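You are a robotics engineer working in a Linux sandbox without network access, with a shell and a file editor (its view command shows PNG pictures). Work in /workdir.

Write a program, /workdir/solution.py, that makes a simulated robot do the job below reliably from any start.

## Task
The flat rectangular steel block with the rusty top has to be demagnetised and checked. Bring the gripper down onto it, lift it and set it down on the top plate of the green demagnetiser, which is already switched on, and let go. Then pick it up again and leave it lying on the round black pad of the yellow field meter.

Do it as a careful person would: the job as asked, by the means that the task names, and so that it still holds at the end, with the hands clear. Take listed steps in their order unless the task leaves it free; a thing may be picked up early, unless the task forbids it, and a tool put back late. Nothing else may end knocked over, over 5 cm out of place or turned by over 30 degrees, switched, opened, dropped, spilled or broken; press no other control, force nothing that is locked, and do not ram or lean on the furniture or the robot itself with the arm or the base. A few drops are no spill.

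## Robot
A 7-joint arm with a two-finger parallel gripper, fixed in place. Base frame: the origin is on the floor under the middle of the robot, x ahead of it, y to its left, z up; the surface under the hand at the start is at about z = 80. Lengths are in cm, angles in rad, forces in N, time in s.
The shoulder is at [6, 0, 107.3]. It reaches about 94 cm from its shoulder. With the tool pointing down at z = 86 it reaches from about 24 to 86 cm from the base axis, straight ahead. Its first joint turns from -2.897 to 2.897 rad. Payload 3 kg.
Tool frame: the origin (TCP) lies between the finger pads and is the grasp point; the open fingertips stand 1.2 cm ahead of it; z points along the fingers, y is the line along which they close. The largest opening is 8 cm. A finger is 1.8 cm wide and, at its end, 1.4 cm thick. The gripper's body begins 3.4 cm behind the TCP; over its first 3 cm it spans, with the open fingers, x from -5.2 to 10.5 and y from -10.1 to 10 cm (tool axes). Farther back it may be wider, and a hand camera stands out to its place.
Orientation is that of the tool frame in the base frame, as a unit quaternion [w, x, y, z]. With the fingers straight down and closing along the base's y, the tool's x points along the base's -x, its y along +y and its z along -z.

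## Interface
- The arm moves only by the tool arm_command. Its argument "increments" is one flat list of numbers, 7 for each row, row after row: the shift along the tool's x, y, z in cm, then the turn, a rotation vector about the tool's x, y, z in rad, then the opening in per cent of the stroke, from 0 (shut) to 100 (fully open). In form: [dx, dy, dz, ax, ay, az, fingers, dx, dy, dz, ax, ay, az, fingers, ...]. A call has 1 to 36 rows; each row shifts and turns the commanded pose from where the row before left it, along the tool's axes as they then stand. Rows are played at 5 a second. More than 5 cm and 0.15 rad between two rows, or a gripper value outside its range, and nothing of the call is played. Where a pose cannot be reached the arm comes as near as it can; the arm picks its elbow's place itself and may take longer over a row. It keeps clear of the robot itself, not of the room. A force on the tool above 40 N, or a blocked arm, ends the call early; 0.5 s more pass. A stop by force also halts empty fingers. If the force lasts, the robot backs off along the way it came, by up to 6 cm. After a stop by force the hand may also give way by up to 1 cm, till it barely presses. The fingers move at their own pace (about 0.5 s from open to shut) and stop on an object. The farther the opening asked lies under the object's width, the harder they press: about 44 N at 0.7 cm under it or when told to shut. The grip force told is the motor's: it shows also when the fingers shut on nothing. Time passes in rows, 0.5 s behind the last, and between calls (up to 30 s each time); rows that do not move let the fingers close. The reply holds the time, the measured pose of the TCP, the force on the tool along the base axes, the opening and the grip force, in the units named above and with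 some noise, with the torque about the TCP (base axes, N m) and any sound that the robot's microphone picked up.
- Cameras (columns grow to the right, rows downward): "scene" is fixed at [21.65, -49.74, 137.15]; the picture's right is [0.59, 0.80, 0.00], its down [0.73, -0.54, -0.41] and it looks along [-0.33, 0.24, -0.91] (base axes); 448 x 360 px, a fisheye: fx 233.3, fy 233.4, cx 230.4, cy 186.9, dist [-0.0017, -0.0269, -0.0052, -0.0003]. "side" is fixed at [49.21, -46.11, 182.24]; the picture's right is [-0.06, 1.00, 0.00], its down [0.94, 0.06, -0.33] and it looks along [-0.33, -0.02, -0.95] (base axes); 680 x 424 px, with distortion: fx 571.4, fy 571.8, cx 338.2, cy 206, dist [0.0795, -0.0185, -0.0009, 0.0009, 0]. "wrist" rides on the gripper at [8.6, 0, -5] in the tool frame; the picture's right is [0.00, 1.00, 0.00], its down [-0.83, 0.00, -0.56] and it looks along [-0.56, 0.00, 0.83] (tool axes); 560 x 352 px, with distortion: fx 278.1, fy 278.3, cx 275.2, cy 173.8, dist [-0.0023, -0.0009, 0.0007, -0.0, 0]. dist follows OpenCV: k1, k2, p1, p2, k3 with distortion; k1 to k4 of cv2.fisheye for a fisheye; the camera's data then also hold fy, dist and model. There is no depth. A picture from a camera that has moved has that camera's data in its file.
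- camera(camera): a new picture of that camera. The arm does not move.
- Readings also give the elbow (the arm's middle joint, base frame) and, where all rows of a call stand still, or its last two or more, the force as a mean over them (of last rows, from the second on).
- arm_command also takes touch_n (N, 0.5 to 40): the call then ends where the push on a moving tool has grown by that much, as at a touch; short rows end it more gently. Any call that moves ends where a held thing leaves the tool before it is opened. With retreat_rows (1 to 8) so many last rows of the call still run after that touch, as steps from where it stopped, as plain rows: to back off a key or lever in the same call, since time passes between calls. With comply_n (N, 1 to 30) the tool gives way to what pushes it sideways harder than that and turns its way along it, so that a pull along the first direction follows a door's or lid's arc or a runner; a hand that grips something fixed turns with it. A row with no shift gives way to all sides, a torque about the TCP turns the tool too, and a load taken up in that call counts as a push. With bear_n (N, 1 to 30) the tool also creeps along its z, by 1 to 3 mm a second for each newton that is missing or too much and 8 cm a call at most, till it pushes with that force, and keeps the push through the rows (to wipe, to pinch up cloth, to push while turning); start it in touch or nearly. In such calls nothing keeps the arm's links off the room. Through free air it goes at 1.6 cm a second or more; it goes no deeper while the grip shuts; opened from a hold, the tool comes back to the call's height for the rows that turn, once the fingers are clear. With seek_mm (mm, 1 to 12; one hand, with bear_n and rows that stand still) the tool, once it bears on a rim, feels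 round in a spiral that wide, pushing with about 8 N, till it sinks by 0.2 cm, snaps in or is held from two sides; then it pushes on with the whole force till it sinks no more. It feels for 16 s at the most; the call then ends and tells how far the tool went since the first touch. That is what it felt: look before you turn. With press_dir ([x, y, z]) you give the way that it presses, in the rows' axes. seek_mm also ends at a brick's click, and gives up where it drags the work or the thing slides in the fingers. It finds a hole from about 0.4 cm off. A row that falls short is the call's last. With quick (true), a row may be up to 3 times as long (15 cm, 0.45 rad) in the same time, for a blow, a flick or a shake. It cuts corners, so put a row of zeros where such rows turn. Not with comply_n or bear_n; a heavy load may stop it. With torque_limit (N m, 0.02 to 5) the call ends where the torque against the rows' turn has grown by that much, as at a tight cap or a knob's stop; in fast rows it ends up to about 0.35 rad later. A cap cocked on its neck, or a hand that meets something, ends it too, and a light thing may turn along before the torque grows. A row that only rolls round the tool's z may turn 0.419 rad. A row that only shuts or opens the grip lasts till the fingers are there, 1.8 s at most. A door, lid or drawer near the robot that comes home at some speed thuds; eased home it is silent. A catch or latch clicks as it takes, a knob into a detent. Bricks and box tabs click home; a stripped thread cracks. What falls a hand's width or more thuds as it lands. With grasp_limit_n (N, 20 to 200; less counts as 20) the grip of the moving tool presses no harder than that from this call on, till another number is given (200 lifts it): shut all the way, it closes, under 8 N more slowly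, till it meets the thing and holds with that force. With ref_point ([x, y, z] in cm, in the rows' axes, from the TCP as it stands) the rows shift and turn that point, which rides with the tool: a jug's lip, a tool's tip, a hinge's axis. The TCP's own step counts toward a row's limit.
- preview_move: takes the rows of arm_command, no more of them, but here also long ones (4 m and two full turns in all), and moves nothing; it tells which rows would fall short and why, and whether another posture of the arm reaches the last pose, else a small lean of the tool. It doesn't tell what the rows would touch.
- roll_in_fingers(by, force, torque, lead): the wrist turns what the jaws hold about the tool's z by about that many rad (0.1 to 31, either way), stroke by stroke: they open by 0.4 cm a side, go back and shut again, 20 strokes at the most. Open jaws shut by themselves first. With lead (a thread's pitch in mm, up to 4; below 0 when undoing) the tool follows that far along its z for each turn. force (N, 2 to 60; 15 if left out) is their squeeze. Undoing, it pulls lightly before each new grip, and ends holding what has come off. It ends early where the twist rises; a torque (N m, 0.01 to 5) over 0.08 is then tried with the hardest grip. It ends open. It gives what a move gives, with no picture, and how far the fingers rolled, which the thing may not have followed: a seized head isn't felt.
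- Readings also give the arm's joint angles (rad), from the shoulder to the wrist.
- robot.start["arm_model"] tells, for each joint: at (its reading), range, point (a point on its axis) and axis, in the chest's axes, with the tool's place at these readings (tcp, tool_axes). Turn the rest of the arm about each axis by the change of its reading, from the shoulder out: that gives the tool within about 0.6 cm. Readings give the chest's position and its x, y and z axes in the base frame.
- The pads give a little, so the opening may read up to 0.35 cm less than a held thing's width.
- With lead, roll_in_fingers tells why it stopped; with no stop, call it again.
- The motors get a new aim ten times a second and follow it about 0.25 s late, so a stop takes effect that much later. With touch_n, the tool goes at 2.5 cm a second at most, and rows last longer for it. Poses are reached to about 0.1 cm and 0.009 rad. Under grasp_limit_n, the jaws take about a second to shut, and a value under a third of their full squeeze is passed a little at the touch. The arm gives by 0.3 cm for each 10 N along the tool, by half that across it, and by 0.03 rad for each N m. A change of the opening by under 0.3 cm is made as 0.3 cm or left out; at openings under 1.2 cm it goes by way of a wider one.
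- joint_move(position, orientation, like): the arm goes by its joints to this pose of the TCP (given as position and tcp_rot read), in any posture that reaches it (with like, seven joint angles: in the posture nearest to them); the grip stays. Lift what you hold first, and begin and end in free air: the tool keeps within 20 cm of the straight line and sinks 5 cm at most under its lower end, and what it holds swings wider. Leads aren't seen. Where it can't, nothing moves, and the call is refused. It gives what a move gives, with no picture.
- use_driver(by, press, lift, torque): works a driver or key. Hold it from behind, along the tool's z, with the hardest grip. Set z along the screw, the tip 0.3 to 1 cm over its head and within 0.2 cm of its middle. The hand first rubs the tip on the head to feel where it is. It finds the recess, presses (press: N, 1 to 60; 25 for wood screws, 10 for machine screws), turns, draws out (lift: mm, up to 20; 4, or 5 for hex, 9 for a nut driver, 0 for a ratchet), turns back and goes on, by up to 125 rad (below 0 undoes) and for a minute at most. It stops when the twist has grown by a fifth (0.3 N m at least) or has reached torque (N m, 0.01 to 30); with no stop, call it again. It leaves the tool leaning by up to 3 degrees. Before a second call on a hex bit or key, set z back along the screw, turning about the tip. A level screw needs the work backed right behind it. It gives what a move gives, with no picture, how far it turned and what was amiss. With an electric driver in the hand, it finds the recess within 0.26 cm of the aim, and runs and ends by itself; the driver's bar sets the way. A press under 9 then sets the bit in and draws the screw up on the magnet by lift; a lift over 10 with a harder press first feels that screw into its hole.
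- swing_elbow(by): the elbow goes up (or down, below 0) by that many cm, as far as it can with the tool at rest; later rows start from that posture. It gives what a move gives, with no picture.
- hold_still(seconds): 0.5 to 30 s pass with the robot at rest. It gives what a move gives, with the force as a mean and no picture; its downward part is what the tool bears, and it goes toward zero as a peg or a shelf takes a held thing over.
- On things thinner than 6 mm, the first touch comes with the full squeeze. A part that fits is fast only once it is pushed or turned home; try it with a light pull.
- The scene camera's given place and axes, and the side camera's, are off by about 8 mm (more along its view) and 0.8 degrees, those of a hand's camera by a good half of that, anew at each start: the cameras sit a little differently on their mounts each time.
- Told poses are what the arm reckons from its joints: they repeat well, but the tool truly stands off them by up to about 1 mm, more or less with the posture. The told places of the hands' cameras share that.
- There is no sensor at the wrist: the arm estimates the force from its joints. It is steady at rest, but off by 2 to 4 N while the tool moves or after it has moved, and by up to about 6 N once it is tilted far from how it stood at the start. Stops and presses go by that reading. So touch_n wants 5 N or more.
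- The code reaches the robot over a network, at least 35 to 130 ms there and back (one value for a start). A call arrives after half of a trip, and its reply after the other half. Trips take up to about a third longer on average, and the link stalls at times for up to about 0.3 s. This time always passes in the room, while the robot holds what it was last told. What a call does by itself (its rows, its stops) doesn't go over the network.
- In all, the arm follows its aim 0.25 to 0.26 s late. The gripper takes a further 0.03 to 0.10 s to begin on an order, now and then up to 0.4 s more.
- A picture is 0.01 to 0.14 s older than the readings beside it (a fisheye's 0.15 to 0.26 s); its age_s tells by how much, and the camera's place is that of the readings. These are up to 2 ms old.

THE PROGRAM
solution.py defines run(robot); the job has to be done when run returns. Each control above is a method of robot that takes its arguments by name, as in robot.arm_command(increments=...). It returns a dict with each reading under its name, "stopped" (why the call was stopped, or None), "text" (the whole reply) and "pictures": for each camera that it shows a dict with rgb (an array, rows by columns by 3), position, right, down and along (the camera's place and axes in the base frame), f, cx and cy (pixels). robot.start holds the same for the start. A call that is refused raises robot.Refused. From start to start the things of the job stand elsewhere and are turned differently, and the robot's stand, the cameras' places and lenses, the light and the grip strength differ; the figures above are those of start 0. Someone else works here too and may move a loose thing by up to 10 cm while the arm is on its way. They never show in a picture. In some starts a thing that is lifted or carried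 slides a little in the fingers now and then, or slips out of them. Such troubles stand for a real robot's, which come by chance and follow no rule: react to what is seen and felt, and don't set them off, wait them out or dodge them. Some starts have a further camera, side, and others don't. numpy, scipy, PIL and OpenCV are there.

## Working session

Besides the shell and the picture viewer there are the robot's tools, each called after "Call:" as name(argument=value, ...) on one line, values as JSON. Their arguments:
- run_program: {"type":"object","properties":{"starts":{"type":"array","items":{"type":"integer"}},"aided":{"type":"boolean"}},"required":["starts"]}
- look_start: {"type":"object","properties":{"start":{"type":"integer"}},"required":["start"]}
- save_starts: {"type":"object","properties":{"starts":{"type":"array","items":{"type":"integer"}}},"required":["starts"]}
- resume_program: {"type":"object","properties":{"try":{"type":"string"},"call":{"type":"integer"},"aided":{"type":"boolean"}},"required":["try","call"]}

Start 0 reads:
time_s: 0.0
position: [4.29, -55.0, 111.63]
tcp_rot: [0.0, 0.0, 1.0, -0.001]
force: [0.0, 0.0, 0.0]
wrist_torque: [0.0, 0.0, 0.0]
finger_gap: 8.0
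finger_force: 0.0
joint angles: [-1.578, -0.024, -0.024, 1.979, 0.0, 1.185, -1.6]
elbow: [5.81, -7.51, 139.1]
chest position: [0.01, 0.01, 107.29]
chest axes: [[1.0, -0.0004, 0.0], [0.0004, 1.0, 0.0], [0.0, 0.0, 1.0]]
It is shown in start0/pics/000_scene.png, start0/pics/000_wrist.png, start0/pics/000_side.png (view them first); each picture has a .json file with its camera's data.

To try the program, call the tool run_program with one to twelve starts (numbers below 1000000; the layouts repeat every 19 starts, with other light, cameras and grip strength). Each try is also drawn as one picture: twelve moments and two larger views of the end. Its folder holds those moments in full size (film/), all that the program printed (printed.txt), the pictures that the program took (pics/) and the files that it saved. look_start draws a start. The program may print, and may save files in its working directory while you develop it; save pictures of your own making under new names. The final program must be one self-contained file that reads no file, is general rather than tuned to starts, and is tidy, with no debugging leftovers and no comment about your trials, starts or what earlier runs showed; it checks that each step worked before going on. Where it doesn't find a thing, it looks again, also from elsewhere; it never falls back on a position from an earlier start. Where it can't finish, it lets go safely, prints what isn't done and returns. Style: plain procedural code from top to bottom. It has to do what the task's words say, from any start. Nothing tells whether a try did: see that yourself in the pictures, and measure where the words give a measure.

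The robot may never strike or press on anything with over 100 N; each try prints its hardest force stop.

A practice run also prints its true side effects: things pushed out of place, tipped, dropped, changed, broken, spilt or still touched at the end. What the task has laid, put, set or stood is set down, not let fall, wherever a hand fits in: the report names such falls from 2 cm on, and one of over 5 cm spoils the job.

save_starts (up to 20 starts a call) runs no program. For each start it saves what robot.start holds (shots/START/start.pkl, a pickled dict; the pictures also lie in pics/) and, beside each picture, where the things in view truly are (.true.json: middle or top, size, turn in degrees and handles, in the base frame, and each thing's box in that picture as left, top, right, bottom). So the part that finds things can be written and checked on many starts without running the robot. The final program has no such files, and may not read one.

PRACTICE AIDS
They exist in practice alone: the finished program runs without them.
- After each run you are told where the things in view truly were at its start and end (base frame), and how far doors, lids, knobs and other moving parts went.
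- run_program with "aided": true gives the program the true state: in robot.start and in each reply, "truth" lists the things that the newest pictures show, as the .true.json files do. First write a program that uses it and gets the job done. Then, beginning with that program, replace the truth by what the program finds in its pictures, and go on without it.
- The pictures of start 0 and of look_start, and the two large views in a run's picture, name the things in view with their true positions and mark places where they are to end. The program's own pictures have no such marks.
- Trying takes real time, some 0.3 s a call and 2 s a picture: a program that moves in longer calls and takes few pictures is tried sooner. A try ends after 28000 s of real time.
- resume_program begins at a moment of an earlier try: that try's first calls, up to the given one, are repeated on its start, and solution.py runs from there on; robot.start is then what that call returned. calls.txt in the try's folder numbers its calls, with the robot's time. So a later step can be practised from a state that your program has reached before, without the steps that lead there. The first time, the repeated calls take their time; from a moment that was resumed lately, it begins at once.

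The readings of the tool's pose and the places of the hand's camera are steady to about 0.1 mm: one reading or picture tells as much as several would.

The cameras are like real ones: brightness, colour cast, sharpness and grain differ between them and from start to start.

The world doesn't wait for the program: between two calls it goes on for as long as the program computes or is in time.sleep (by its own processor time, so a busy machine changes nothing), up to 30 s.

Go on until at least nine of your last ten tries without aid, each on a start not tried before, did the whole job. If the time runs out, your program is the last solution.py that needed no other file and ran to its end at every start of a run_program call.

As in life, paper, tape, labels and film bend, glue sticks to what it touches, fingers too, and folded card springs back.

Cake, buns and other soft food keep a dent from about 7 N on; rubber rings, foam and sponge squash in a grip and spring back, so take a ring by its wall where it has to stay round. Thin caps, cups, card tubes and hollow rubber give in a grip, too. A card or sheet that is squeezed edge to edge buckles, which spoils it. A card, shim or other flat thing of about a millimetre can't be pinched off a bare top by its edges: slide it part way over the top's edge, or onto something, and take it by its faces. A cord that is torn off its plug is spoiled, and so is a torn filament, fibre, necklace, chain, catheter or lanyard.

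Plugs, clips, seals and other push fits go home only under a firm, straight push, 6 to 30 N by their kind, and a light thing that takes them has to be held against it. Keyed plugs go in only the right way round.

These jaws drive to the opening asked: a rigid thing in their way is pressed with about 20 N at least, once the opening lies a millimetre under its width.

```bash
cd /workdir; ls -laR . | head -50; cat start0/pics/*.json; nproc; python3 -c "import cv2, numpy, scipy; print(cv2.__version__, numpy.__version__, scipy.__version__)"
```

```text
.:
total 16
drwxr-xr-x  4 agent agent 4096 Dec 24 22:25 .
drwxr-xr-x 22 root  root  4096 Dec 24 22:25 ..
drwxr-xr-x  2 agent agent 4096 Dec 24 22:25 pics
drwxr-xr-x  3 agent agent 4096 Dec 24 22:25 start0

./pics:
total 8
drwxr-xr-x 2 agent agent 4096 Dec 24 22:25 .
drwxr-xr-x 4 agent agent 4096 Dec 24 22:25 ..

./start0:
total 12
drwxr-xr-x 3 agent agent 4096 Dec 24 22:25 .
drwxr-xr-x 4 agent agent 4096 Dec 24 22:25 ..
drwxr-xr-x 2 agent agent 4096 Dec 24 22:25 pics

./start0/pics:
total 900
drwxr-xr-x 2 agent agent   4096 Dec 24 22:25 .
drwxr-xr-x 3 agent agent   4096 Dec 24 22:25 ..
-rw-r--r-- 1 agent agent    275 Jan  1  1970 000_scene.json
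-rw-r--r-- 1 agent agent 210285 Jan  1  1970 000_scene.png
-rw-r--r-- 1 agent agent    275 Jan  1  1970 000_side.json
-rw-r--r-- 1 agent agent 421061 Jan  1  1970 000_side.png
-rw-r--r-- 1 agent agent    270 Jan  1  1970 000_wrist.json
-rw-r--r-- 1 agent agent 265159 Jan  1  1970 000_wrist.png
{"position": [21.65, -49.74, 137.15], "right": [0.5935, 0.8049, 0.0], "down": [0.7332, -0.5406, -0.4126], "along": [-0.3321, 0.2449, -0.9109], "f": 233.3, "cx": 230.4, "cy": 186.9, "fy": 233.4, "dist": [-0.0017, -0.0269, -0.0052, -0.0003], "model": "fisheye", "age_s": 0.185}{"position": [49.21, -46.11, 182.24], "right": [-0.0604, 0.9982, 0.0], "down": [0.9436, 0.0571, -0.326], "along": [-0.3254, -0.0197, -0.9454], "f": 571.4, "cx": 338.2, "cy": 206.0, "fy": 571.8, "dist": [0.0795, -0.0185, -0.0009, 0.0009, 0], "model": "radial", "age_s": 0.084}{"position": [-4.34, -54.97, 116.66], "right": [0.002, 1.0, -0.0011], "down": [0.8269, -0.001, 0.5622], "along": [0.5622, -0.002, -0.8269], "f": 278.1, "cx": 275.2, "cy": 173.8, "fy": 278.3, "dist": [-0.0023, -0.0009, 0.0007, -0.0, 0], "model": "radial", "age_s": 0.083}2
4.12.0 2.3.5 1.16.1
```

View /workdir/start0/pics/000_scene.png

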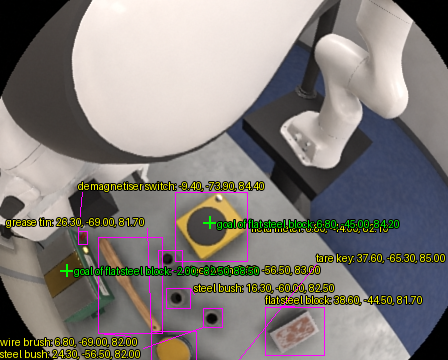

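View /workdir/start0/pics/000_wrist.png

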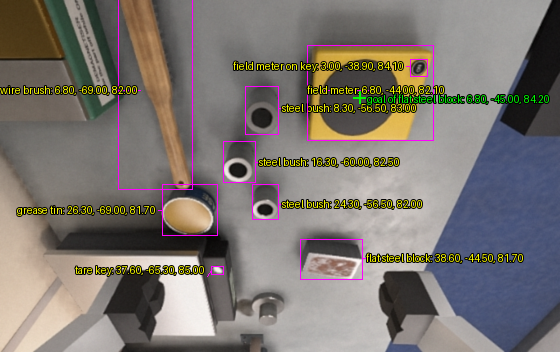

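View /workdir/start0/pics/000_side.png

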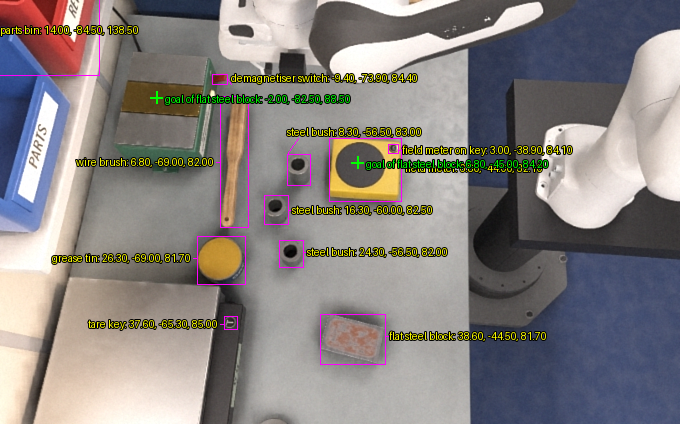

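Call:
save_starts(starts=[0,1,2,3,4,5,6,7,8,9,10,11,12,13,14,15,16,17,18])

```text
shots/0: start.pkl, pics/000_scene.true.json, pics/000_wrist.true.json, pics/000_side.true.json
shots/1: start.pkl, pics/000_scene.true.json, pics/000_wrist.true.json, pics/000_side.true.json
shots/2: start.pkl, pics/000_scene.true.json, pics/000_wrist.true.json, pics/000_side.true.json
shots/3: start.pkl, pics/000_scene.true.json, pics/000_wrist.true.json, pics/000_side.true.json
shots/4: start.pkl, pics/000_scene.true.json, pics/000_wrist.true.json, pics/000_side.true.json
shots/5: start.pkl, pics/000_scene.true.json, pics/000_wrist.true.json, pics/000_side.true.json
shots/6: start.pkl, pics/000_scene.true.json, pics/000_wrist.true.json, pics/000_side.true.json
shots/7: start.pkl, pics/000_scene.true.json, pics/000_wrist.true.json, pics/000_side.true.json
shots/8: start.pkl, pics/000_scene.true.json, pics/000_wrist.true.json, pics/000_side.true.json
shots/9: start.pkl, pics/000_scene.true.json, pics/000_wrist.true.json, pics/000_side.true.json
shots/10: start.pkl, pics/000_scene.true.json, pics/000_wrist.true.json, pics/000_side.true.json
shots/11: start.pkl, pics/000_scene.true.json, pics/000_wrist.true.json, pics/000_side.true.json
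shots/12: start.pkl, pics/000_scene.true.json, pics/000_wrist.true.json, pics/000_side.true.json
shots/13: start.pkl, pics/000_scene.true.json, pics/000_wrist.true.json, pics/000_side.true.json
shots/14: start.pkl, pics/000_scene.true.json, pics/000_wrist.true.json, pics/000_side.true.json
shots/15: start.pkl, pics/000_scene.true.json, pics/000_wrist.true.json, pics/000_side.true.json
shots/16: start.pkl, pics/000_scene.true.json, pics/000_wrist.true.json, pics/000_side.true.json
shots/17: start.pkl, pics/000_scene.true.json, pics/000_wrist.true.json, pics/000_side.true.json
shots/18: start.pkl, pics/000_scene.true.json, pics/000_wrist.true.json, pics/000_side.true.json
```

```bash
cd /workdir; ls shots/0 shots/0/pics; cat shots/0/pics/000_side.true.json; echo; python3 -c "
import pickle
s=pickle.load(open('shots/0/start.pkl','rb'))
for k,v in s.items():
    if k=='pictures':
        for c,p in v.items(): print(c,{a:(b if a!='rgb' else b.shape) for a,b in p.items()})
    else: print(k,repr(v))
"
```

```text
shots/0:
pics
start.pkl

shots/0/pics:
000_scene.json
000_scene.png
000_scene.true.json
000_side.json
000_side.png
000_side.true.json
000_wrist.json
000_wrist.png
000_wrist.true.json
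{"time_s": 0.0, "things": [{"name": "flat steel block", "centre": [38.6, -44.5, 81.7], "size": [10.0, 6.0, 3.5], "yaw": 80.0, "tilt": 0, "foot_top_z": [80.0, 83.5], "box": [320, 314, 385, 364]}, {"name": "demagnetiser plate", "top": [-2.0, -82.5, 88.5], "size": [18.0, 13.6], "yaw": 180.0}, {"name": "field meter pad", "top": [6.8, -45.0, 84.2], "size": [9.0, 9.0], "yaw": 180.0}, {"name": "steel bush", "centre": [8.3, -56.5, 83.0], "size": [4.0, 4.0, 6.0], "yaw": -174.0, "tilt": 0, "foot_top_z": [80.0, 86.0], "box": [287, 154, 310, 185]}, {"name": "field meter", "centre": [6.8, -44.0, 82.1], "size": [11.0, 13.1, 4.2], "yaw": 180.0, "tilt": 0, "foot_top_z": [80.0, 84.2], "box": [329, 138, 401, 201]}, {"name": "steel bush", "centre": [16.3, -60.0, 82.5], "size": [4.0, 4.0, 5.0], "yaw": 178.0, "tilt": 0, "foot_top_z": [80.0, 85.0], "box": [264, 195, 288, 224]}, {"name": "field meter on key", "centre": [3.0, -38.9, 84.1], "handles": [[3.0, -38.9, 84.2]], "moves": "slides", "axis": [0.0, 0.0, -1.0], "now": -0.0, "shut_open": [0.0, 0.2], "box": [388, 144, 398, 153]}, {"name": "wire brush", "centre": [6.8, -69.0, 82.0], "size": [26.6, 3.0, 4.0], "yaw": -178.0, "tilt": 0, "foot_top_z": [80.0, 84.0], "handles": [[14.4, -68.7, 83.3]], "box": [220, 96, 248, 227]}, {"name": "steel bush", "centre": [24.3, -56.5, 82.0], "size": [4.0, 4.0, 4.0], "yaw": 170.0, "tilt": 0, "foot_top_z": [80.0, 84.0], "box": [279, 240, 303, 267]}, {"name": "demagnetiser switch", "centre": [-9.4, -73.9, 84.4], "handles": [[-9.4, -73.0, 84.8]], "moves": "turns", "axis": [1.0, 0.0, 0.0], "pivot": [-9.4, -75.0, 84.0], "now": 22.0, "shut_open": [-22.0, 22.0], "box": [212, 74, 227, 84]}, {"name": "grease tin", "centre": [26.3, -69.0, 81.7], "size": [8.0, 8.0, 3.5], "yaw": 180.0, "tilt": 0, "foot_top_z": [80.0, 83.5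], "box": [197, 236, 245, 284]}, {"name": "parts bin", "centre": [14.0, -84.5, 138.5], "size": [14.0, 22.0, 11.0], "yaw": -179.0, "tilt": 0, "foot_top_z": [133.0, 144.0], "handles": [[13.8, -73.8, 138.6]], "box": [-21, -18, 99, 75]}, {"name": "tare key", "centre": [37.6, -65.3, 85.0], "handles": [[37.6, -65.3, 85.2]], "moves": "slides", "axis": [0.0, 0.0, -1.0], "now": -0.0, "shut_open": [0.0, 0.2], "box": [224, 316, 237, 329]}]}
stopped None
text 'time_s: 0.0\nposition: [4.29, -55.0, 111.63]\ntcp_rot: [0.0, 0.0, 1.0, -0.001]\nforce: [0.0, 0.0, 0.0]\nwrist_torque: [0.0, 0.0, 0.0]\nfinger_gap: 8.0\nfinger_force: 0.0\njoint angles: [-1.578, -0.024, -0.024, 1.979, 0.0, 1.185, -1.6]\nelbow: [5.81, -7.51, 139.1]\nchest position: [0.01, 0.01, 107.29]\nchest axes: [[1.0, -0.0004, 0.0], [0.0004, 1.0, 0.0], [0.0, 0.0, 1.0]]'
time_s 0.0
position [4.29, -55.0, 111.63]
tcp_rot [0.0, 0.0, 1.0, -0.001]
force [0.0, 0.0, 0.0]
wrist_torque [0.0, 0.0, 0.0]
finger_gap 8.0
finger_force 0.0
joint angles [-1.578, -0.024, -0.024, 1.979, 0.0, 1.185, -1.6]
elbow [5.81, -7.51, 139.1]
chest position [0.01, 0.01, 107.29]
chest axes [[1.0, -0.0004, 0.0], [0.0004, 1.0, 0.0], [0.0, 0.0, 1.0]]
scene {'position': array([ 21.65, -49.74, 137.15]), 'right': array([0.5935, 0.8049, 0.    ]), 'down': array([ 0.7332, -0.5406, -0.4126]), 'along': array([-0.3321,  0.2449, -0.9109]), 'f': 233.3, 'cx': 230.4, 'cy': 186.9, 'fy': 233.4, 'dist': array([-0.0017, -0.0269, -0.0052, -0.0003]), 'model': 'fisheye', 'age_s': 0.185, 'rgb': (360, 448, 3)}
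wrist {'position': array([ -4.34, -54.97, 116.66]), 'right': array([ 0.002 ,  1.    , -0.0011]), 'down': array([ 0.8269, -0.001 ,  0.5622]), 'along': array([ 0.5622, -0.002 , -0.8269]), 'f': 278.1, 'cx': 275.2, 'cy': 173.8, 'fy': 278.3, 'dist': array([-0.0023, -0.0009,  0.0007, -0.    ,  0.    ]), 'model': 'radial', 'age_s': 0.083, 'rgb': (352, 560, 3)}
side {'position': array([ 49.21, -46.11, 182.24]), 'right': array([-0.0604,  0.9982,  0.    ]), 'down': array([ 0.9436,  0.0571, -0.326 ]), 'along': array([-0.3254, -0.0197, -0.9454]), 'f': 571.4, 'cx': 338.2, 'cy': 206.0, 'fy': 571.8, 'dist': array([ 0.0795, -0.0185, -0.0009,  0.0009,  0.    ]), 'model': 'radial', 'age_s': 0.084, 'rgb': (424, 680, 3)}
arm_model {'at': [-1.5776, -0.02426, -0.02356, 1.98008, -0.00052, 1.18455, -1.60099], 'range': [[-2.86234, 2.86234], [-1.72788, 1.72788], [-2.86234, 2.86234], [0.10472, 3.03687], [-2.86234, 2.86234], [-0.57596, 3.12414], [-3.64774, 2.07694]], 'point': [[6.0, 0.0, 0.0], [6.0, 0.0, 0.0], [6.01, 0.77, 31.59], [5.75, -7.48, 31.79], [4.58, -46.15, 25.02], [4.58, -46.15, 25.02], [4.31, -54.96, 14.33]], 'axis': [[0.0, 0.0, 1.0], [1.0, -0.0069, 0.0], [0.0002, 0.0243, 0.9997], [0.9995, -0.0305, 0.0006], [-0.028, -0.9264, -0.3755], [0.9995, -0.0303, 0.0], [0.0, -0.0013, -1.0]], 'slides': [False, False, False, False, False, False, False], 'tcp': [4.31, -54.97, 4.33], 'tool_axes': [[-1.0, 0.0001, 0.0], [0.0001, 1.0, -0.0013], [0.0, -0.0013, -1.0]]}
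```

```bash
cd /workdir; python3 -c "
import pickle,json,glob
for i in range(19):
    s=pickle.load(open(f'shots/{i}/start.pkl','rb'))
    print(i,s['position'],s['tcp_rot'],list(s['pictures']),[ (c,p['position'],p['rgb'].shape) for c,p in s['pictures'].items()])
    th={}
    for f in glob.glob(f'shots/{i}/pics/*.true.json'):
        d=json.load(open(f))
        for t in (d if isinstance(d,list) else d.get('things',d)):
            th[t['name']]=t
    for n,t in th.items():
        if any(w in n for w in ['block','demag','meter']): print('    ',{k:v for k,v in t.items() if k!='box'})
"
```

```text
0 [4.29, -55.0, 111.63] [0.0, 0.0, 1.0, -0.001] ['scene', 'wrist', 'side'] [('scene', array([ 21.65, -49.74, 137.15]), (360, 448, 3)), ('wrist', array([ -4.34, -54.97, 116.66]), (352, 560, 3)), ('side', array([ 49.21, -46.11, 182.24]), (424, 680, 3))]
     {'name': 'flat steel block', 'centre': [38.6, -44.5, 81.7], 'size': [10.0, 6.0, 3.5], 'yaw': 80.0, 'tilt': 0, 'foot_top_z': [80.0, 83.5]}
     {'name': 'demagnetiser plate', 'top': [-2.0, -82.5, 88.5], 'size': [18.0, 13.6], 'yaw': 180.0}
     {'name': 'field meter pad', 'top': [6.8, -45.0, 84.2], 'size': [9.0, 9.0], 'yaw': 180.0}
     {'name': 'field meter', 'centre': [6.8, -44.0, 82.1], 'size': [11.0, 13.1, 4.2], 'yaw': 180.0, 'tilt': 0, 'foot_top_z': [80.0, 84.2]}
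     {'name': 'field meter on key', 'centre': [3.0, -38.9, 84.1], 'handles': [[3.0, -38.9, 84.2]], 'moves': 'slides', 'axis': [0.0, 0.0, -1.0], 'now': -0.0, 'shut_open': [0.0, 0.2]}
     {'name': 'demagnetiser switch', 'centre': [-9.4, -73.9, 84.4], 'handles': [[-9.4, -73.0, 84.8]], 'moves': 'turns', 'axis': [1.0, 0.0, 0.0], 'pivot': [-9.4, -75.0, 84.0], 'now': 22.0, 'shut_open': [-22.0, 22.0]}
1 [35.74, 13.64, 107.63] [0.0, 0.0, 1.0, 0.0] ['scene', 'wrist', 'side'] [('scene', array([  4.76,  64.16, 153.53]), (360, 448, 3)), ('wrist', array([ 27.12,  13.63, 112.66]), (352, 560, 3)), ('side', array([ 34.85,  11.27, 191.31]), (424, 680, 3))]
     {'name': 'flat steel block', 'centre': [34.1, 32.8, 81.7], 'size': [10.0, 6.0, 3.5], 'yaw': -115.0, 'tilt': 0, 'foot_top_z': [80.0, 83.5]}
     {'name': 'demagnetiser plate', 'top': [82.5, -2.0, 88.5], 'size': [18.0, 13.6], 'yaw': -90.0}
     {'name': 'field meter pad', 'top': [34.7, -5.0, 84.2], 'size': [9.0, 9.0], 'yaw': -90.0}
     {'name': 'field meter', 'centre': [33.7, -5.0, 82.1], 'size': [11.0, 13.1, 4.2], 'yaw': -90.0, 'tilt': 0, 'foot_top_z': [80.0, 84.2]}
     {'name': 'field meter on key', 'centre': [28.6, -8.8, 84.1], 'handles': [[28.6, -8.8, 84.2]], 'moves': 'slides', 'axis': [0.0, 0.0, -1.0], 'now': -0.0, 'shut_open': [0.0, 0.2]}
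2 [43.17, -21.36, 115.06] [0.0, 0.001, 1.0, 0.0] ['scene', 'wrist', 'side'] [('scene', array([  5.93, -49.95, 153.61]), (360, 448, 3)), ('wrist', array([ 34.53, -21.33, 120.09]), (352, 560, 3)), ('side', array([ 27.33,  17.74, 177.24]), (424, 680, 3))]
     {'name': 'flat steel block', 'centre': [53.6, 18.4, 81.7], 'size': [10.0, 6.0, 3.5], 'yaw': -29.0, 'tilt': 0, 'foot_top_z': [80.0, 83.5]}
     {'name': 'demagnetiser plate', 'top': [77.5, -7.0, 88.5], 'size': [18.0, 13.6], 'yaw': -90.0}
     {'name': 'field meter pad', 'top': [44.0, -10.0, 84.2], 'size': [9.0, 9.0], 'yaw': -90.0}
     {'name': 'field meter on key', 'centre': [37.9, -13.8, 84.1], 'handles': [[37.9, -13.8, 84.2]], 'moves': 'slides', 'axis': [0.0, 0.0, -1.0], 'now': -0.0, 'shut_open': [0.0, 0.2]}
     {'name': 'field meter', 'centre': [43.0, -10.0, 82.1], 'size': [11.0, 13.1, 4.2], 'yaw': -90.0, 'tilt': 0, 'foot_top_z': [80.0, 84.2]}
     {'name': 'demagnetiser switch', 'centre': [68.9, -14.4, 84.4], 'handles': [[68.0, -14.4, 84.8]], 'moves': 'turns', 'axis': [0.0, 1.0, 0.0], 'pivot': [70.0, -14.4, 84.0], 'now': 22.0, 'shut_open': [-22.0, 22.0]}
3 [52.61, -2.4, 107.97] [0.0, -0.001, 1.0, 0.0] ['scene', 'wrist', 'side'] [('scene', array([ 21.83, -49.13, 153.54]), (360, 448, 3)), ('wrist', array([ 44.  ,  -2.41, 112.99]), (352, 560, 3)), ('side', array([ 26.88,  40.18, 185.57]), (424, 680, 3))]
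     {'name': 'flat steel block', 'centre': [48.8, 50.7, 81.7], 'size': [10.0, 6.0, 3.5], 'yaw': -18.0, 'tilt': 0, 'foot_top_z': [80.0, 83.5]}
     {'name': 'demagnetiser plate', 'top': [87.5, -2.0, 88.5], 'size': [18.0, 13.6], 'yaw': -90.0}
     {'name': 'field meter pad', 'top': [50.0, 8.0, 84.2], 'size': [9.0, 9.0], 'yaw': -90.0}
     {'name': 'field meter on key', 'centre': [43.9, 4.2, 84.1], 'handles': [[43.9, 4.2, 84.2]], 'moves': 'slides', 'axis': [0.0, 0.0, -1.0], 'now': -0.0, 'shut_open': [0.0, 0.2]}
     {'name': 'field meter', 'centre': [49.0, 8.0, 82.1], 'size': [11.0, 13.1, 4.2], 'yaw': -90.0, 'tilt': 0, 'foot_top_z': [80.0, 84.2]}
     {'name': 'demagnetiser switch', 'centre': [78.9, -9.4, 84.4], 'handles': [[78.0, -9.4, 84.8]], 'moves': 'turns', 'axis': [0.0, 1.0, 0.0], 'pivot': [80.0, -9.4, 84.0], 'now': 22.0, 'shut_open': [-22.0, 22.0]}
4 [53.5, -15.54, 112.75] [0.0, 0.001, 1.0, 0.0] ['scene', 'wrist', 'side'] [('scene', array([  5.91, -50.19, 153.63]), (360, 448, 3)), ('wrist', array([ 44.86, -15.55, 117.78]), (352, 560, 3)), ('side', array([ 64.7 ,  24.22, 177.42]), (424, 680, 3))]
     {'name': 'flat steel block', 'centre': [49.5, 7.9, 81.7], 'size': [10.0, 6.0, 3.5], 'yaw': 171.0, 'tilt': 0, 'foot_top_z': [80.0, 83.5]}
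     {'name': 'demagnetiser plate', 'top': [87.5, -7.0, 88.5], 'size': [18.0, 13.6], 'yaw': -90.0}
     {'name': 'field meter pad', 'top': [50.0, -18.1, 84.2], 'size': [9.0, 9.0], 'yaw': -90.0}
     {'name': 'field meter on key', 'centre': [43.9, -21.9, 84.1], 'handles': [[43.9, -21.9, 84.2]], 'moves': 'slides', 'axis': [0.0, 0.0, -1.0], 'now': -0.0, 'shut_open': [0.0, 0.2]}
     {'name': 'field meter', 'centre': [49.0, -18.1, 82.1], 'size': [11.0, 13.1, 4.2], 'yaw': -90.0, 'tilt': 0, 'foot_top_z': [80.0, 84.2]}
     {'name': 'demagnetiser switch', 'centre': [78.9, -14.4, 84.4], 'handles': [[78.0, -14.4, 84.8]], 'moves': 'turns', 'axis': [0.0, 1.0, 0.0], 'pivot': [80.0, -14.4, 84.0], 'now': 22.0, 'shut_open': [-22.0, 22.0]}
5 [50.79, -4.17, 117.17] [0.0, 0.0, 1.0, 0.001] ['scene', 'wrist', 'side'] [('scene', array([ 21.8 , -49.57, 153.17]), (360, 448, 3)), ('wrist', array([ 42.17,  -4.19, 122.19]), (352, 560, 3)), ('side', array([ 50.61,  33.87, 187.88]), (424, 680, 3))]
     {'name': 'flat steel block', 'centre': [28.6, 32.6, 81.7], 'size': [10.0, 6.0, 3.5], 'yaw': -109.0, 'tilt': 0, 'foot_top_z': [80.0, 83.5]}
     {'name': 'demagnetiser plate', 'top': [77.5, -2.0, 88.5], 'size': [18.0, 13.6], 'yaw': -90.0}
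     {'name': 'field meter pad', 'top': [40.0, -12.8, 84.2], 'size': [9.0, 9.0], 'yaw': -90.0}
     {'name': 'demagnetiser switch', 'centre': [68.9, -9.4, 84.4], 'handles': [[68.0, -9.4, 84.8]], 'moves': 'turns', 'axis': [0.0, 1.0, 0.0], 'pivot': [70.0, -9.4, 84.0], 'now': 22.0, 'shut_open': [-22.0, 22.0]}
     {'name': 'field meter', 'centre': [39.0, -12.8, 82.1], 'size': [11.0, 13.1, 4.2], 'yaw': -90.0, 'tilt': 0, 'foot_top_z': [80.0, 84.2]}
6 [37.49, 41.6, 107.43] [0.002, 0.0, 1.0, 0.0] ['scene', 'wrist', 'side'] [('scene', array([  4.84,  48.99, 153.89]), (360, 448, 3)), ('wrist', array([ 28.83,  41.59, 112.43]), (352, 560, 3)), ('side', array([ 47.55,  41.83, 188.43]), (424, 680, 3))]
     {'name': 'flat steel block', 'centre': [38.9, 15.0, 81.7], 'size': [10.0, 6.0, 3.5], 'yaw': 125.0, 'tilt': 0, 'foot_top_z': [80.0, 83.5]}
     {'name': 'demagnetiser plate', 'top': [82.5, -2.0, 88.5], 'size': [18.0, 13.6], 'yaw': -90.0}
     {'name': 'field meter pad', 'top': [36.6, -5.0, 84.2], 'size': [9.0, 9.0], 'yaw': -90.0}
7 [43.9, -10.06, 111.52] [0.0, 0.0, 1.0, 0.0] ['scene', 'wrist', 'side'] [('scene', array([  6.05, -50.  , 138.13]), (360, 448, 3)), ('wrist', array([ 35.27, -10.08, 116.52]), (352, 560, 3)), ('side', array([ 37.39,  26.68, 180.26]), (424, 680, 3))]
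     {'name': 'flat steel block', 'centre': [39.2, 14.2, 81.7], 'size': [10.0, 6.0, 3.5], 'yaw': -155.0, 'tilt': 0, 'foot_top_z': [80.0, 83.5]}
     {'name': 'demagnetiser plate', 'top': [77.5, -7.0, 88.5], 'size': [18.0, 13.6], 'yaw': -90.0}
     {'name': 'field meter pad', 'top': [43.2, -10.0, 84.2], 'size': [9.0, 9.0], 'yaw': -90.0}
     {'name': 'field meter on key', 'centre': [37.1, -13.8, 84.1], 'handles': [[37.1, -13.8, 84.2]], 'moves': 'slides', 'axis': [0.0, 0.0, -1.0], 'now': -0.0, 'shut_open': [0.0, 0.2]}
     {'name': 'field meter', 'centre': [42.2, -10.0, 82.1], 'size': [11.0, 13.1, 4.2], 'yaw': -90.0, 'tilt': 0, 'foot_top_z': [80.0, 84.2]}
     {'name': 'demagnetiser switch', 'centre': [68.9, -14.4, 84.4], 'handles': [[68.0, -14.4, 84.8]], 'moves': 'turns', 'axis': [0.0, 1.0, 0.0], 'pivot': [70.0, -14.4, 84.0], 'now': 22.0, 'shut_open': [-22.0, 22.0]}
8 [43.66, 19.41, 110.82] [-0.001, 0.0, 1.0, 0.0] ['scene', 'wrist', 'side'] [('scene', array([ 22.81, -49.36, 153.91]), (360, 448, 3)), ('wrist', array([ 35.04,  19.42, 115.88]), (352, 560, 3)), ('side', array([ 18.17,  21.65, 216.16]), (424, 680, 3))]
     {'name': 'flat steel block', 'centre': [51.1, 33.0, 81.7], 'size': [10.0, 6.0, 3.5], 'yaw': 2.0, 'tilt': 0, 'foot_top_z': [80.0, 83.5]}
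     {'name': 'demagnetiser plate', 'top': [87.5, -7.0, 88.5], 'size': [18.0, 13.6], 'yaw': -90.0}
     {'name': 'field meter pad', 'top': [50.0, -6.9, 84.2], 'size': [9.0, 9.0], 'yaw': -90.0}
     {'name': 'field meter', 'centre': [49.0, -6.9, 82.1], 'size': [11.0, 13.1, 4.2], 'yaw': -90.0, 'tilt': 0, 'foot_top_z': [80.0, 84.2]}
     {'name': 'field meter on key', 'centre': [43.9, -10.7, 84.1], 'handles': [[43.9, -10.7, 84.2]], 'moves': 'slides', 'axis': [0.0, 0.0, -1.0], 'now': -0.0, 'shut_open': [0.0, 0.2]}
9 [33.38, -18.56, 114.44] [0.001, -0.001, 1.0, 0.001] ['scene', 'wrist', 'side'] [('scene', array([ 40.59,  64.18, 137.79]), (360, 448, 3)), ('wrist', array([ 24.77, -18.62, 119.44]), (352, 560, 3)), ('side', array([ 22.96,  23.93, 188.58]), (424, 680, 3))]
     {'name': 'flat steel block', 'centre': [36.9, 38.3, 81.7], 'size': [10.0, 6.0, 3.5], 'yaw': 69.0, 'tilt': 0, 'foot_top_z': [80.0, 83.5]}
     {'name': 'demagnetiser plate', 'top': [82.5, -7.0, 88.5], 'size': [18.0, 13.6], 'yaw': -90.0}
     {'name': 'field meter pad', 'top': [45.0, -3.5, 84.2], 'size': [9.0, 9.0], 'yaw': -90.0}
     {'name': 'field meter on key', 'centre': [38.9, -7.3, 84.1], 'handles': [[38.9, -7.3, 84.2]], 'moves': 'slides', 'axis': [0.0, 0.0, -1.0], 'now': -0.0, 'shut_open': [0.0, 0.2]}
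     {'name': 'field meter', 'centre': [44.0, -3.5, 82.1], 'size': [11.0, 13.1, 4.2], 'yaw': -90.0, 'tilt': 0, 'foot_top_z': [80.0, 84.2]}
10 [45.85, -12.73, 110.59] [0.0, 0.0, 1.0, -0.001] ['scene', 'wrist', 'side'] [('scene', array([ 21.95, -48.96, 138.2 ]), (360, 448, 3)), ('wrist', array([ 37.25, -12.72, 115.61]), (352, 560, 3)), ('side', array([ 38.59,  54.11, 184.67]), (424, 680, 3))]
     {'name': 'flat steel block', 'centre': [46.6, 51.6, 81.7], 'size': [10.0, 6.0, 3.5], 'yaw': -9.0, 'tilt': 0, 'foot_top_z': [80.0, 83.5]}
     {'name': 'demagnetiser plate', 'top': [82.5, -2.0, 88.5], 'size': [18.0, 13.6], 'yaw': -90.0}
     {'name': 'field meter pad', 'top': [45.0, 12.1, 84.2], 'size': [9.0, 9.0], 'yaw': -90.0}
     {'name': 'field meter on key', 'centre': [38.9, 8.3, 84.1], 'handles': [[38.9, 8.3, 84.2]], 'moves': 'slides', 'axis': [0.0, 0.0, -1.0], 'now': -0.0, 'shut_open': [0.0, 0.2]}
     {'name': 'field meter', 'centre': [44.0, 12.1, 82.1], 'size': [11.0, 13.1, 4.2], 'yaw': -90.0, 'tilt': 0, 'foot_top_z': [80.0, 84.2]}
     {'name': 'demagnetiser switch', 'centre': [73.9, -9.4, 84.4], 'handles': [[73.0, -9.4, 84.8]], 'moves': 'turns', 'axis': [0.0, 1.0, 0.0], 'pivot': [75.0, -9.4, 84.0], 'now': 22.0, 'shut_open': [-22.0, 22.0]}
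11 [44.45, 4.59, 111.13] [0.0, 0.001, 1.0, 0.0] ['scene', 'wrist', 'side'] [('scene', array([ 21.87,  49.06, 153.67]), (360, 448, 3)), ('wrist', array([ 35.81,   4.6 , 116.15]), (352, 560, 3)), ('side', array([ 29.4 ,  32.98, 181.98]), (424, 680, 3))]
     {'name': 'flat steel block', 'centre': [43.1, 27.2, 81.7], 'size': [10.0, 6.0, 3.5], 'yaw': 90.0, 'tilt': 0, 'foot_top_z': [80.0, 83.5]}
     {'name': 'demagnetiser plate', 'top': [87.5, -2.0, 88.5], 'size': [18.0, 13.6], 'yaw': -90.0}
     {'name': 'field meter pad', 'top': [50.0, 11.1, 84.2], 'size': [9.0, 9.0], 'yaw': -90.0}
     {'name': 'field meter on key', 'centre': [43.9, 7.3, 84.1], 'handles': [[43.9, 7.3, 84.2]], 'moves': 'slides', 'axis': [0.0, 0.0, -1.0], 'now': -0.0, 'shut_open': [0.0, 0.2]}
     {'name': 'field meter', 'centre': [49.0, 11.1, 82.1], 'size': [11.0, 13.1, 4.2], 'yaw': -90.0, 'tilt': 0, 'foot_top_z': [80.0, 84.2]}
12 [46.97, -27.0, 116.61] [0.0, 0.0, 1.0, 0.0] ['scene', 'wrist', 'side'] [('scene', array([  5.76,  49.77, 137.43]), (360, 448, 3)), ('wrist', array([ 38.35, -26.99, 121.62]), (352, 560, 3)), ('side', array([ 49.3 ,  -5.83, 188.47]), (424, 680, 3))]
     {'name': 'flat steel block', 'centre': [41.1, 32.5, 81.7], 'size': [10.0, 6.0, 3.5], 'yaw': -97.0, 'tilt': 0, 'foot_top_z': [80.0, 83.5]}
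     {'name': 'demagnetiser plate', 'top': [87.5, 3.0, 88.5], 'size': [18.0, 13.6], 'yaw': -90.0}
     {'name': 'field meter pad', 'top': [41.5, 0.0, 84.2], 'size': [9.0, 9.0], 'yaw': -90.0}
     {'name': 'field meter on key', 'centre': [35.4, -3.8, 84.1], 'handles': [[35.4, -3.8, 84.2]], 'moves': 'slides', 'axis': [0.0, 0.0, -1.0], 'now': -0.0, 'shut_open': [0.0, 0.2]}
     {'name': 'field meter', 'centre': [40.5, 0.0, 82.1], 'size': [11.0, 13.1, 4.2], 'yaw': -90.0, 'tilt': 0, 'foot_top_z': [80.0, 84.2]}
13 [16.19, 36.53, 117.41] [0.0, -0.001, 1.0, 0.0] ['scene', 'wrist', 'side'] [('scene', array([ 39.78,  49.25, 153.4 ]), (360, 448, 3)), ('wrist', array([  7.6 ,  36.5 , 122.41]), (352, 560, 3)), ('side', array([ 25.95,  39.89, 181.18]), (424, 680, 3))]
     {'name': 'flat steel block', 'centre': [27.5, 43.6, 81.7], 'size': [10.0, 6.0, 3.5], 'yaw': -58.0, 'tilt': 0, 'foot_top_z': [80.0, 83.5]}
     {'name': 'demagnetiser plate', 'top': [66.8, 56.9, 88.5], 'size': [18.0, 13.6], 'yaw': -45.0}
     {'name': 'field meter pad', 'top': [47.3, 23.4, 84.2], 'size': [9.0, 9.0], 'yaw': -45.0}
14 [54.34, 4.55, 116.78] [0.0, 0.001, 1.0, 0.0] ['scene', 'wrist', 'side'] [('scene', array([ 22.67, -49.97, 153.3 ]), (360, 448, 3)), ('wrist', array([ 45.71,   4.55, 121.8 ]), (352, 560, 3)), ('side', array([ 40.85,  -6.69, 188.07]), (424, 680, 3))]
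     {'name': 'flat steel block', 'centre': [39.3, 40.5, 81.7], 'size': [10.0, 6.0, 3.5], 'yaw': -49.0, 'tilt': 0, 'foot_top_z': [80.0, 83.5]}
     {'name': 'demagnetiser plate', 'top': [82.5, -2.0, 88.5], 'size': [18.0, 13.6], 'yaw': -90.0}
     {'name': 'field meter pad', 'top': [45.0, -9.5, 84.2], 'size': [9.0, 9.0], 'yaw': -90.0}
     {'name': 'field meter', 'centre': [44.0, -9.5, 82.1], 'size': [11.0, 13.1, 4.2], 'yaw': -90.0, 'tilt': 0, 'foot_top_z': [80.0, 84.2]}
     {'name': 'demagnetiser switch', 'centre': [73.9, -9.4, 84.4], 'handles': [[73.0, -9.4, 84.8]], 'moves': 'turns', 'axis': [0.0, 1.0, 0.0], 'pivot': [75.0, -9.4, 84.0], 'now': 22.0, 'shut_open': [-22.0, 22.0]}
     {'name': 'field meter on key', 'centre': [38.9, -13.3, 84.1], 'handles': [[38.9, -13.3, 84.2]], 'moves': 'slides', 'axis': [0.0, 0.0, -1.0], 'now': -0.0, 'shut_open': [0.0, 0.2]}
15 [19.4, 34.93, 110.67] [0.0, 0.001, 1.0, 0.0] ['scene', 'wrist', 'side'] [('scene', array([  5.1 ,  64.  , 153.83]), (360, 448, 3)), ('wrist', array([ 10.81,  34.93, 115.69]), (352, 560, 3)), ('side', array([ 21.84,  33.11, 196.03]), (424, 680, 3))]
     {'name': 'flat steel block', 'centre': [29.3, 53.7, 81.7], 'size': [10.0, 6.0, 3.5], 'yaw': -128.0, 'tilt': 0, 'foot_top_z': [80.0, 83.5]}
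     {'name': 'demagnetiser plate', 'top': [82.5, -2.0, 88.5], 'size': [18.0, 13.6], 'yaw': -90.0}
     {'name': 'field meter pad', 'top': [45.0, 10.4, 84.2], 'size': [9.0, 9.0], 'yaw': -90.0}
     {'name': 'field meter on key', 'centre': [38.9, 6.6, 84.1], 'handles': [[38.9, 6.6, 84.2]], 'moves': 'slides', 'axis': [0.0, 0.0, -1.0], 'now': -0.0, 'shut_open': [0.0, 0.2]}
16 [42.88, -13.86, 116.57] [-0.001, 0.0, 1.0, 0.0] ['scene', 'wrist', 'side'] [('scene', array([ 39.53,  49.4 , 153.38]), (360, 448, 3)), ('wrist', array([ 34.27, -13.84, 121.58]), (352, 560, 3)), ('side', array([ 35.18,  43.35, 194.21]), (424, 680, 3))]
     {'name': 'flat steel block', 'centre': [33.6, 52.5, 81.7], 'size': [10.0, 6.0, 3.5], 'yaw': 92.0, 'tilt': 0, 'foot_top_z': [80.0, 83.5]}
     {'name': 'demagnetiser plate', 'top': [77.5, -7.0, 88.5], 'size': [18.0, 13.6], 'yaw': -90.0}
     {'name': 'field meter pad', 'top': [40.0, 8.4, 84.2], 'size': [9.0, 9.0], 'yaw': -90.0}
     {'name': 'field meter on key', 'centre': [33.9, 4.6, 84.1], 'handles': [[33.9, 4.6, 84.2]], 'moves': 'slides', 'axis': [0.0, 0.0, -1.0], 'now': -0.0, 'shut_open': [0.0, 0.2]}
     {'name': 'field meter', 'centre': [39.0, 8.4, 82.1], 'size': [11.0, 13.1, 4.2], 'yaw': -90.0, 'tilt': 0, 'foot_top_z': [80.0, 84.2]}
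     {'name': 'demagnetiser switch', 'centre': [68.9, -14.4, 84.4], 'handles': [[68.0, -14.4, 84.8]], 'moves': 'turns', 'axis': [0.0, 1.0, 0.0], 'pivot': [70.0, -14.4, 84.0], 'now': 22.0, 'shut_open': [-22.0, 22.0]}
17 [40.46, 2.56, 113.02] [0.0, 0.0, 1.0, 0.0] ['scene', 'wrist', 'side'] [('scene', array([ 22.68,  50.17, 137.32]), (360, 448, 3)), ('wrist', array([ 31.8 ,   2.58, 118.04]), (352, 560, 3)), ('side', array([ 36.03,  46.33, 191.26]), (424, 680, 3))]
     {'name': 'flat steel block', 'centre': [43.0, 55.5, 81.7], 'size': [10.0, 6.0, 3.5], 'yaw': -97.0, 'tilt': 0, 'foot_top_z': [80.0, 83.5]}
     {'name': 'demagnetiser plate', 'top': [87.5, 3.0, 88.5], 'size': [18.0, 13.6], 'yaw': -90.0}
     {'name': 'field meter pad', 'top': [50.0, 9.9, 84.2], 'size': [9.0, 9.0], 'yaw': -90.0}
     {'name': 'field meter on key', 'centre': [43.9, 6.1, 84.1], 'handles': [[43.9, 6.1, 84.2]], 'moves': 'slides', 'axis': [0.0, 0.0, -1.0], 'now': -0.0, 'shut_open': [0.0, 0.2]}
     {'name': 'field meter', 'centre': [49.0, 9.9, 82.1], 'size': [11.0, 13.1, 4.2], 'yaw': -90.0, 'tilt': 0, 'foot_top_z': [80.0, 84.2]}
18 [21.26, 44.06, 109.55] [0.0, 0.0, 1.0, 0.0] ['scene', 'wrist', 'side'] [('scene', array([ 40.46, -49.5 , 137.31]), (360, 448, 3)), ('wrist', array([ 12.64,  44.04, 114.58]), (352, 560, 3)), ('side', array([ 25.54,  -7.37, 189.65]), (424, 680, 3))]
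     {'name': 'flat steel block', 'centre': [32.8, 51.8, 81.7], 'size': [10.0, 6.0, 3.5], 'yaw': 18.0, 'tilt': 0, 'foot_top_z': [80.0, 83.5]}
     {'name': 'demagnetiser plate', 'top': [82.5, -2.0, 88.5], 'size': [18.0, 13.6], 'yaw': -90.0}
     {'name': 'field meter pad', 'top': [45.0, 13.3, 84.2], 'size': [9.0, 9.0], 'yaw': -90.0}
```

```bash
cd /workdir; mkdir -p dev; cat > dev/mont.py <<'E'
import pickle,cv2,numpy as np,sys
def row(i):
    s=pickle.load(open(f'shots/{i}/start.pkl','rb'))
    ims=[]
    for c in ['scene','wrist','side']:
        im=np.zeros((424,{'scene':448,'wrist':560,'side':680}[c],3),np.uint8)
        if c in s['pictures']:
            a=s['pictures'][c]['rgb']; im[:a.shape[0],:a.shape[1]]=a[...,::-1]
        ims.append(im)
    r=np.hstack(ims); cv2.putText(r,str(i),(5,410),0,1,(0,255,0),2); return r
ids=[int(a) for a in sys.argv[2:]]
cv2.imwrite(sys.argv[1],np.vstack([row(i) for i in ids]))
E
python3 dev/mont.py dev/m0.png 0 1 2; python3 dev/mont.py dev/m1.png 3 4 5;python3 dev/mont.py dev/m2.png 6 7 8;python3 dev/mont.py dev/m3.png 9 10 11;python3 dev/mont.py dev/m4.png 12 13 14;python3 dev/mont.py dev/m5.png 15 16 17 18
```

```text
(no output)
```

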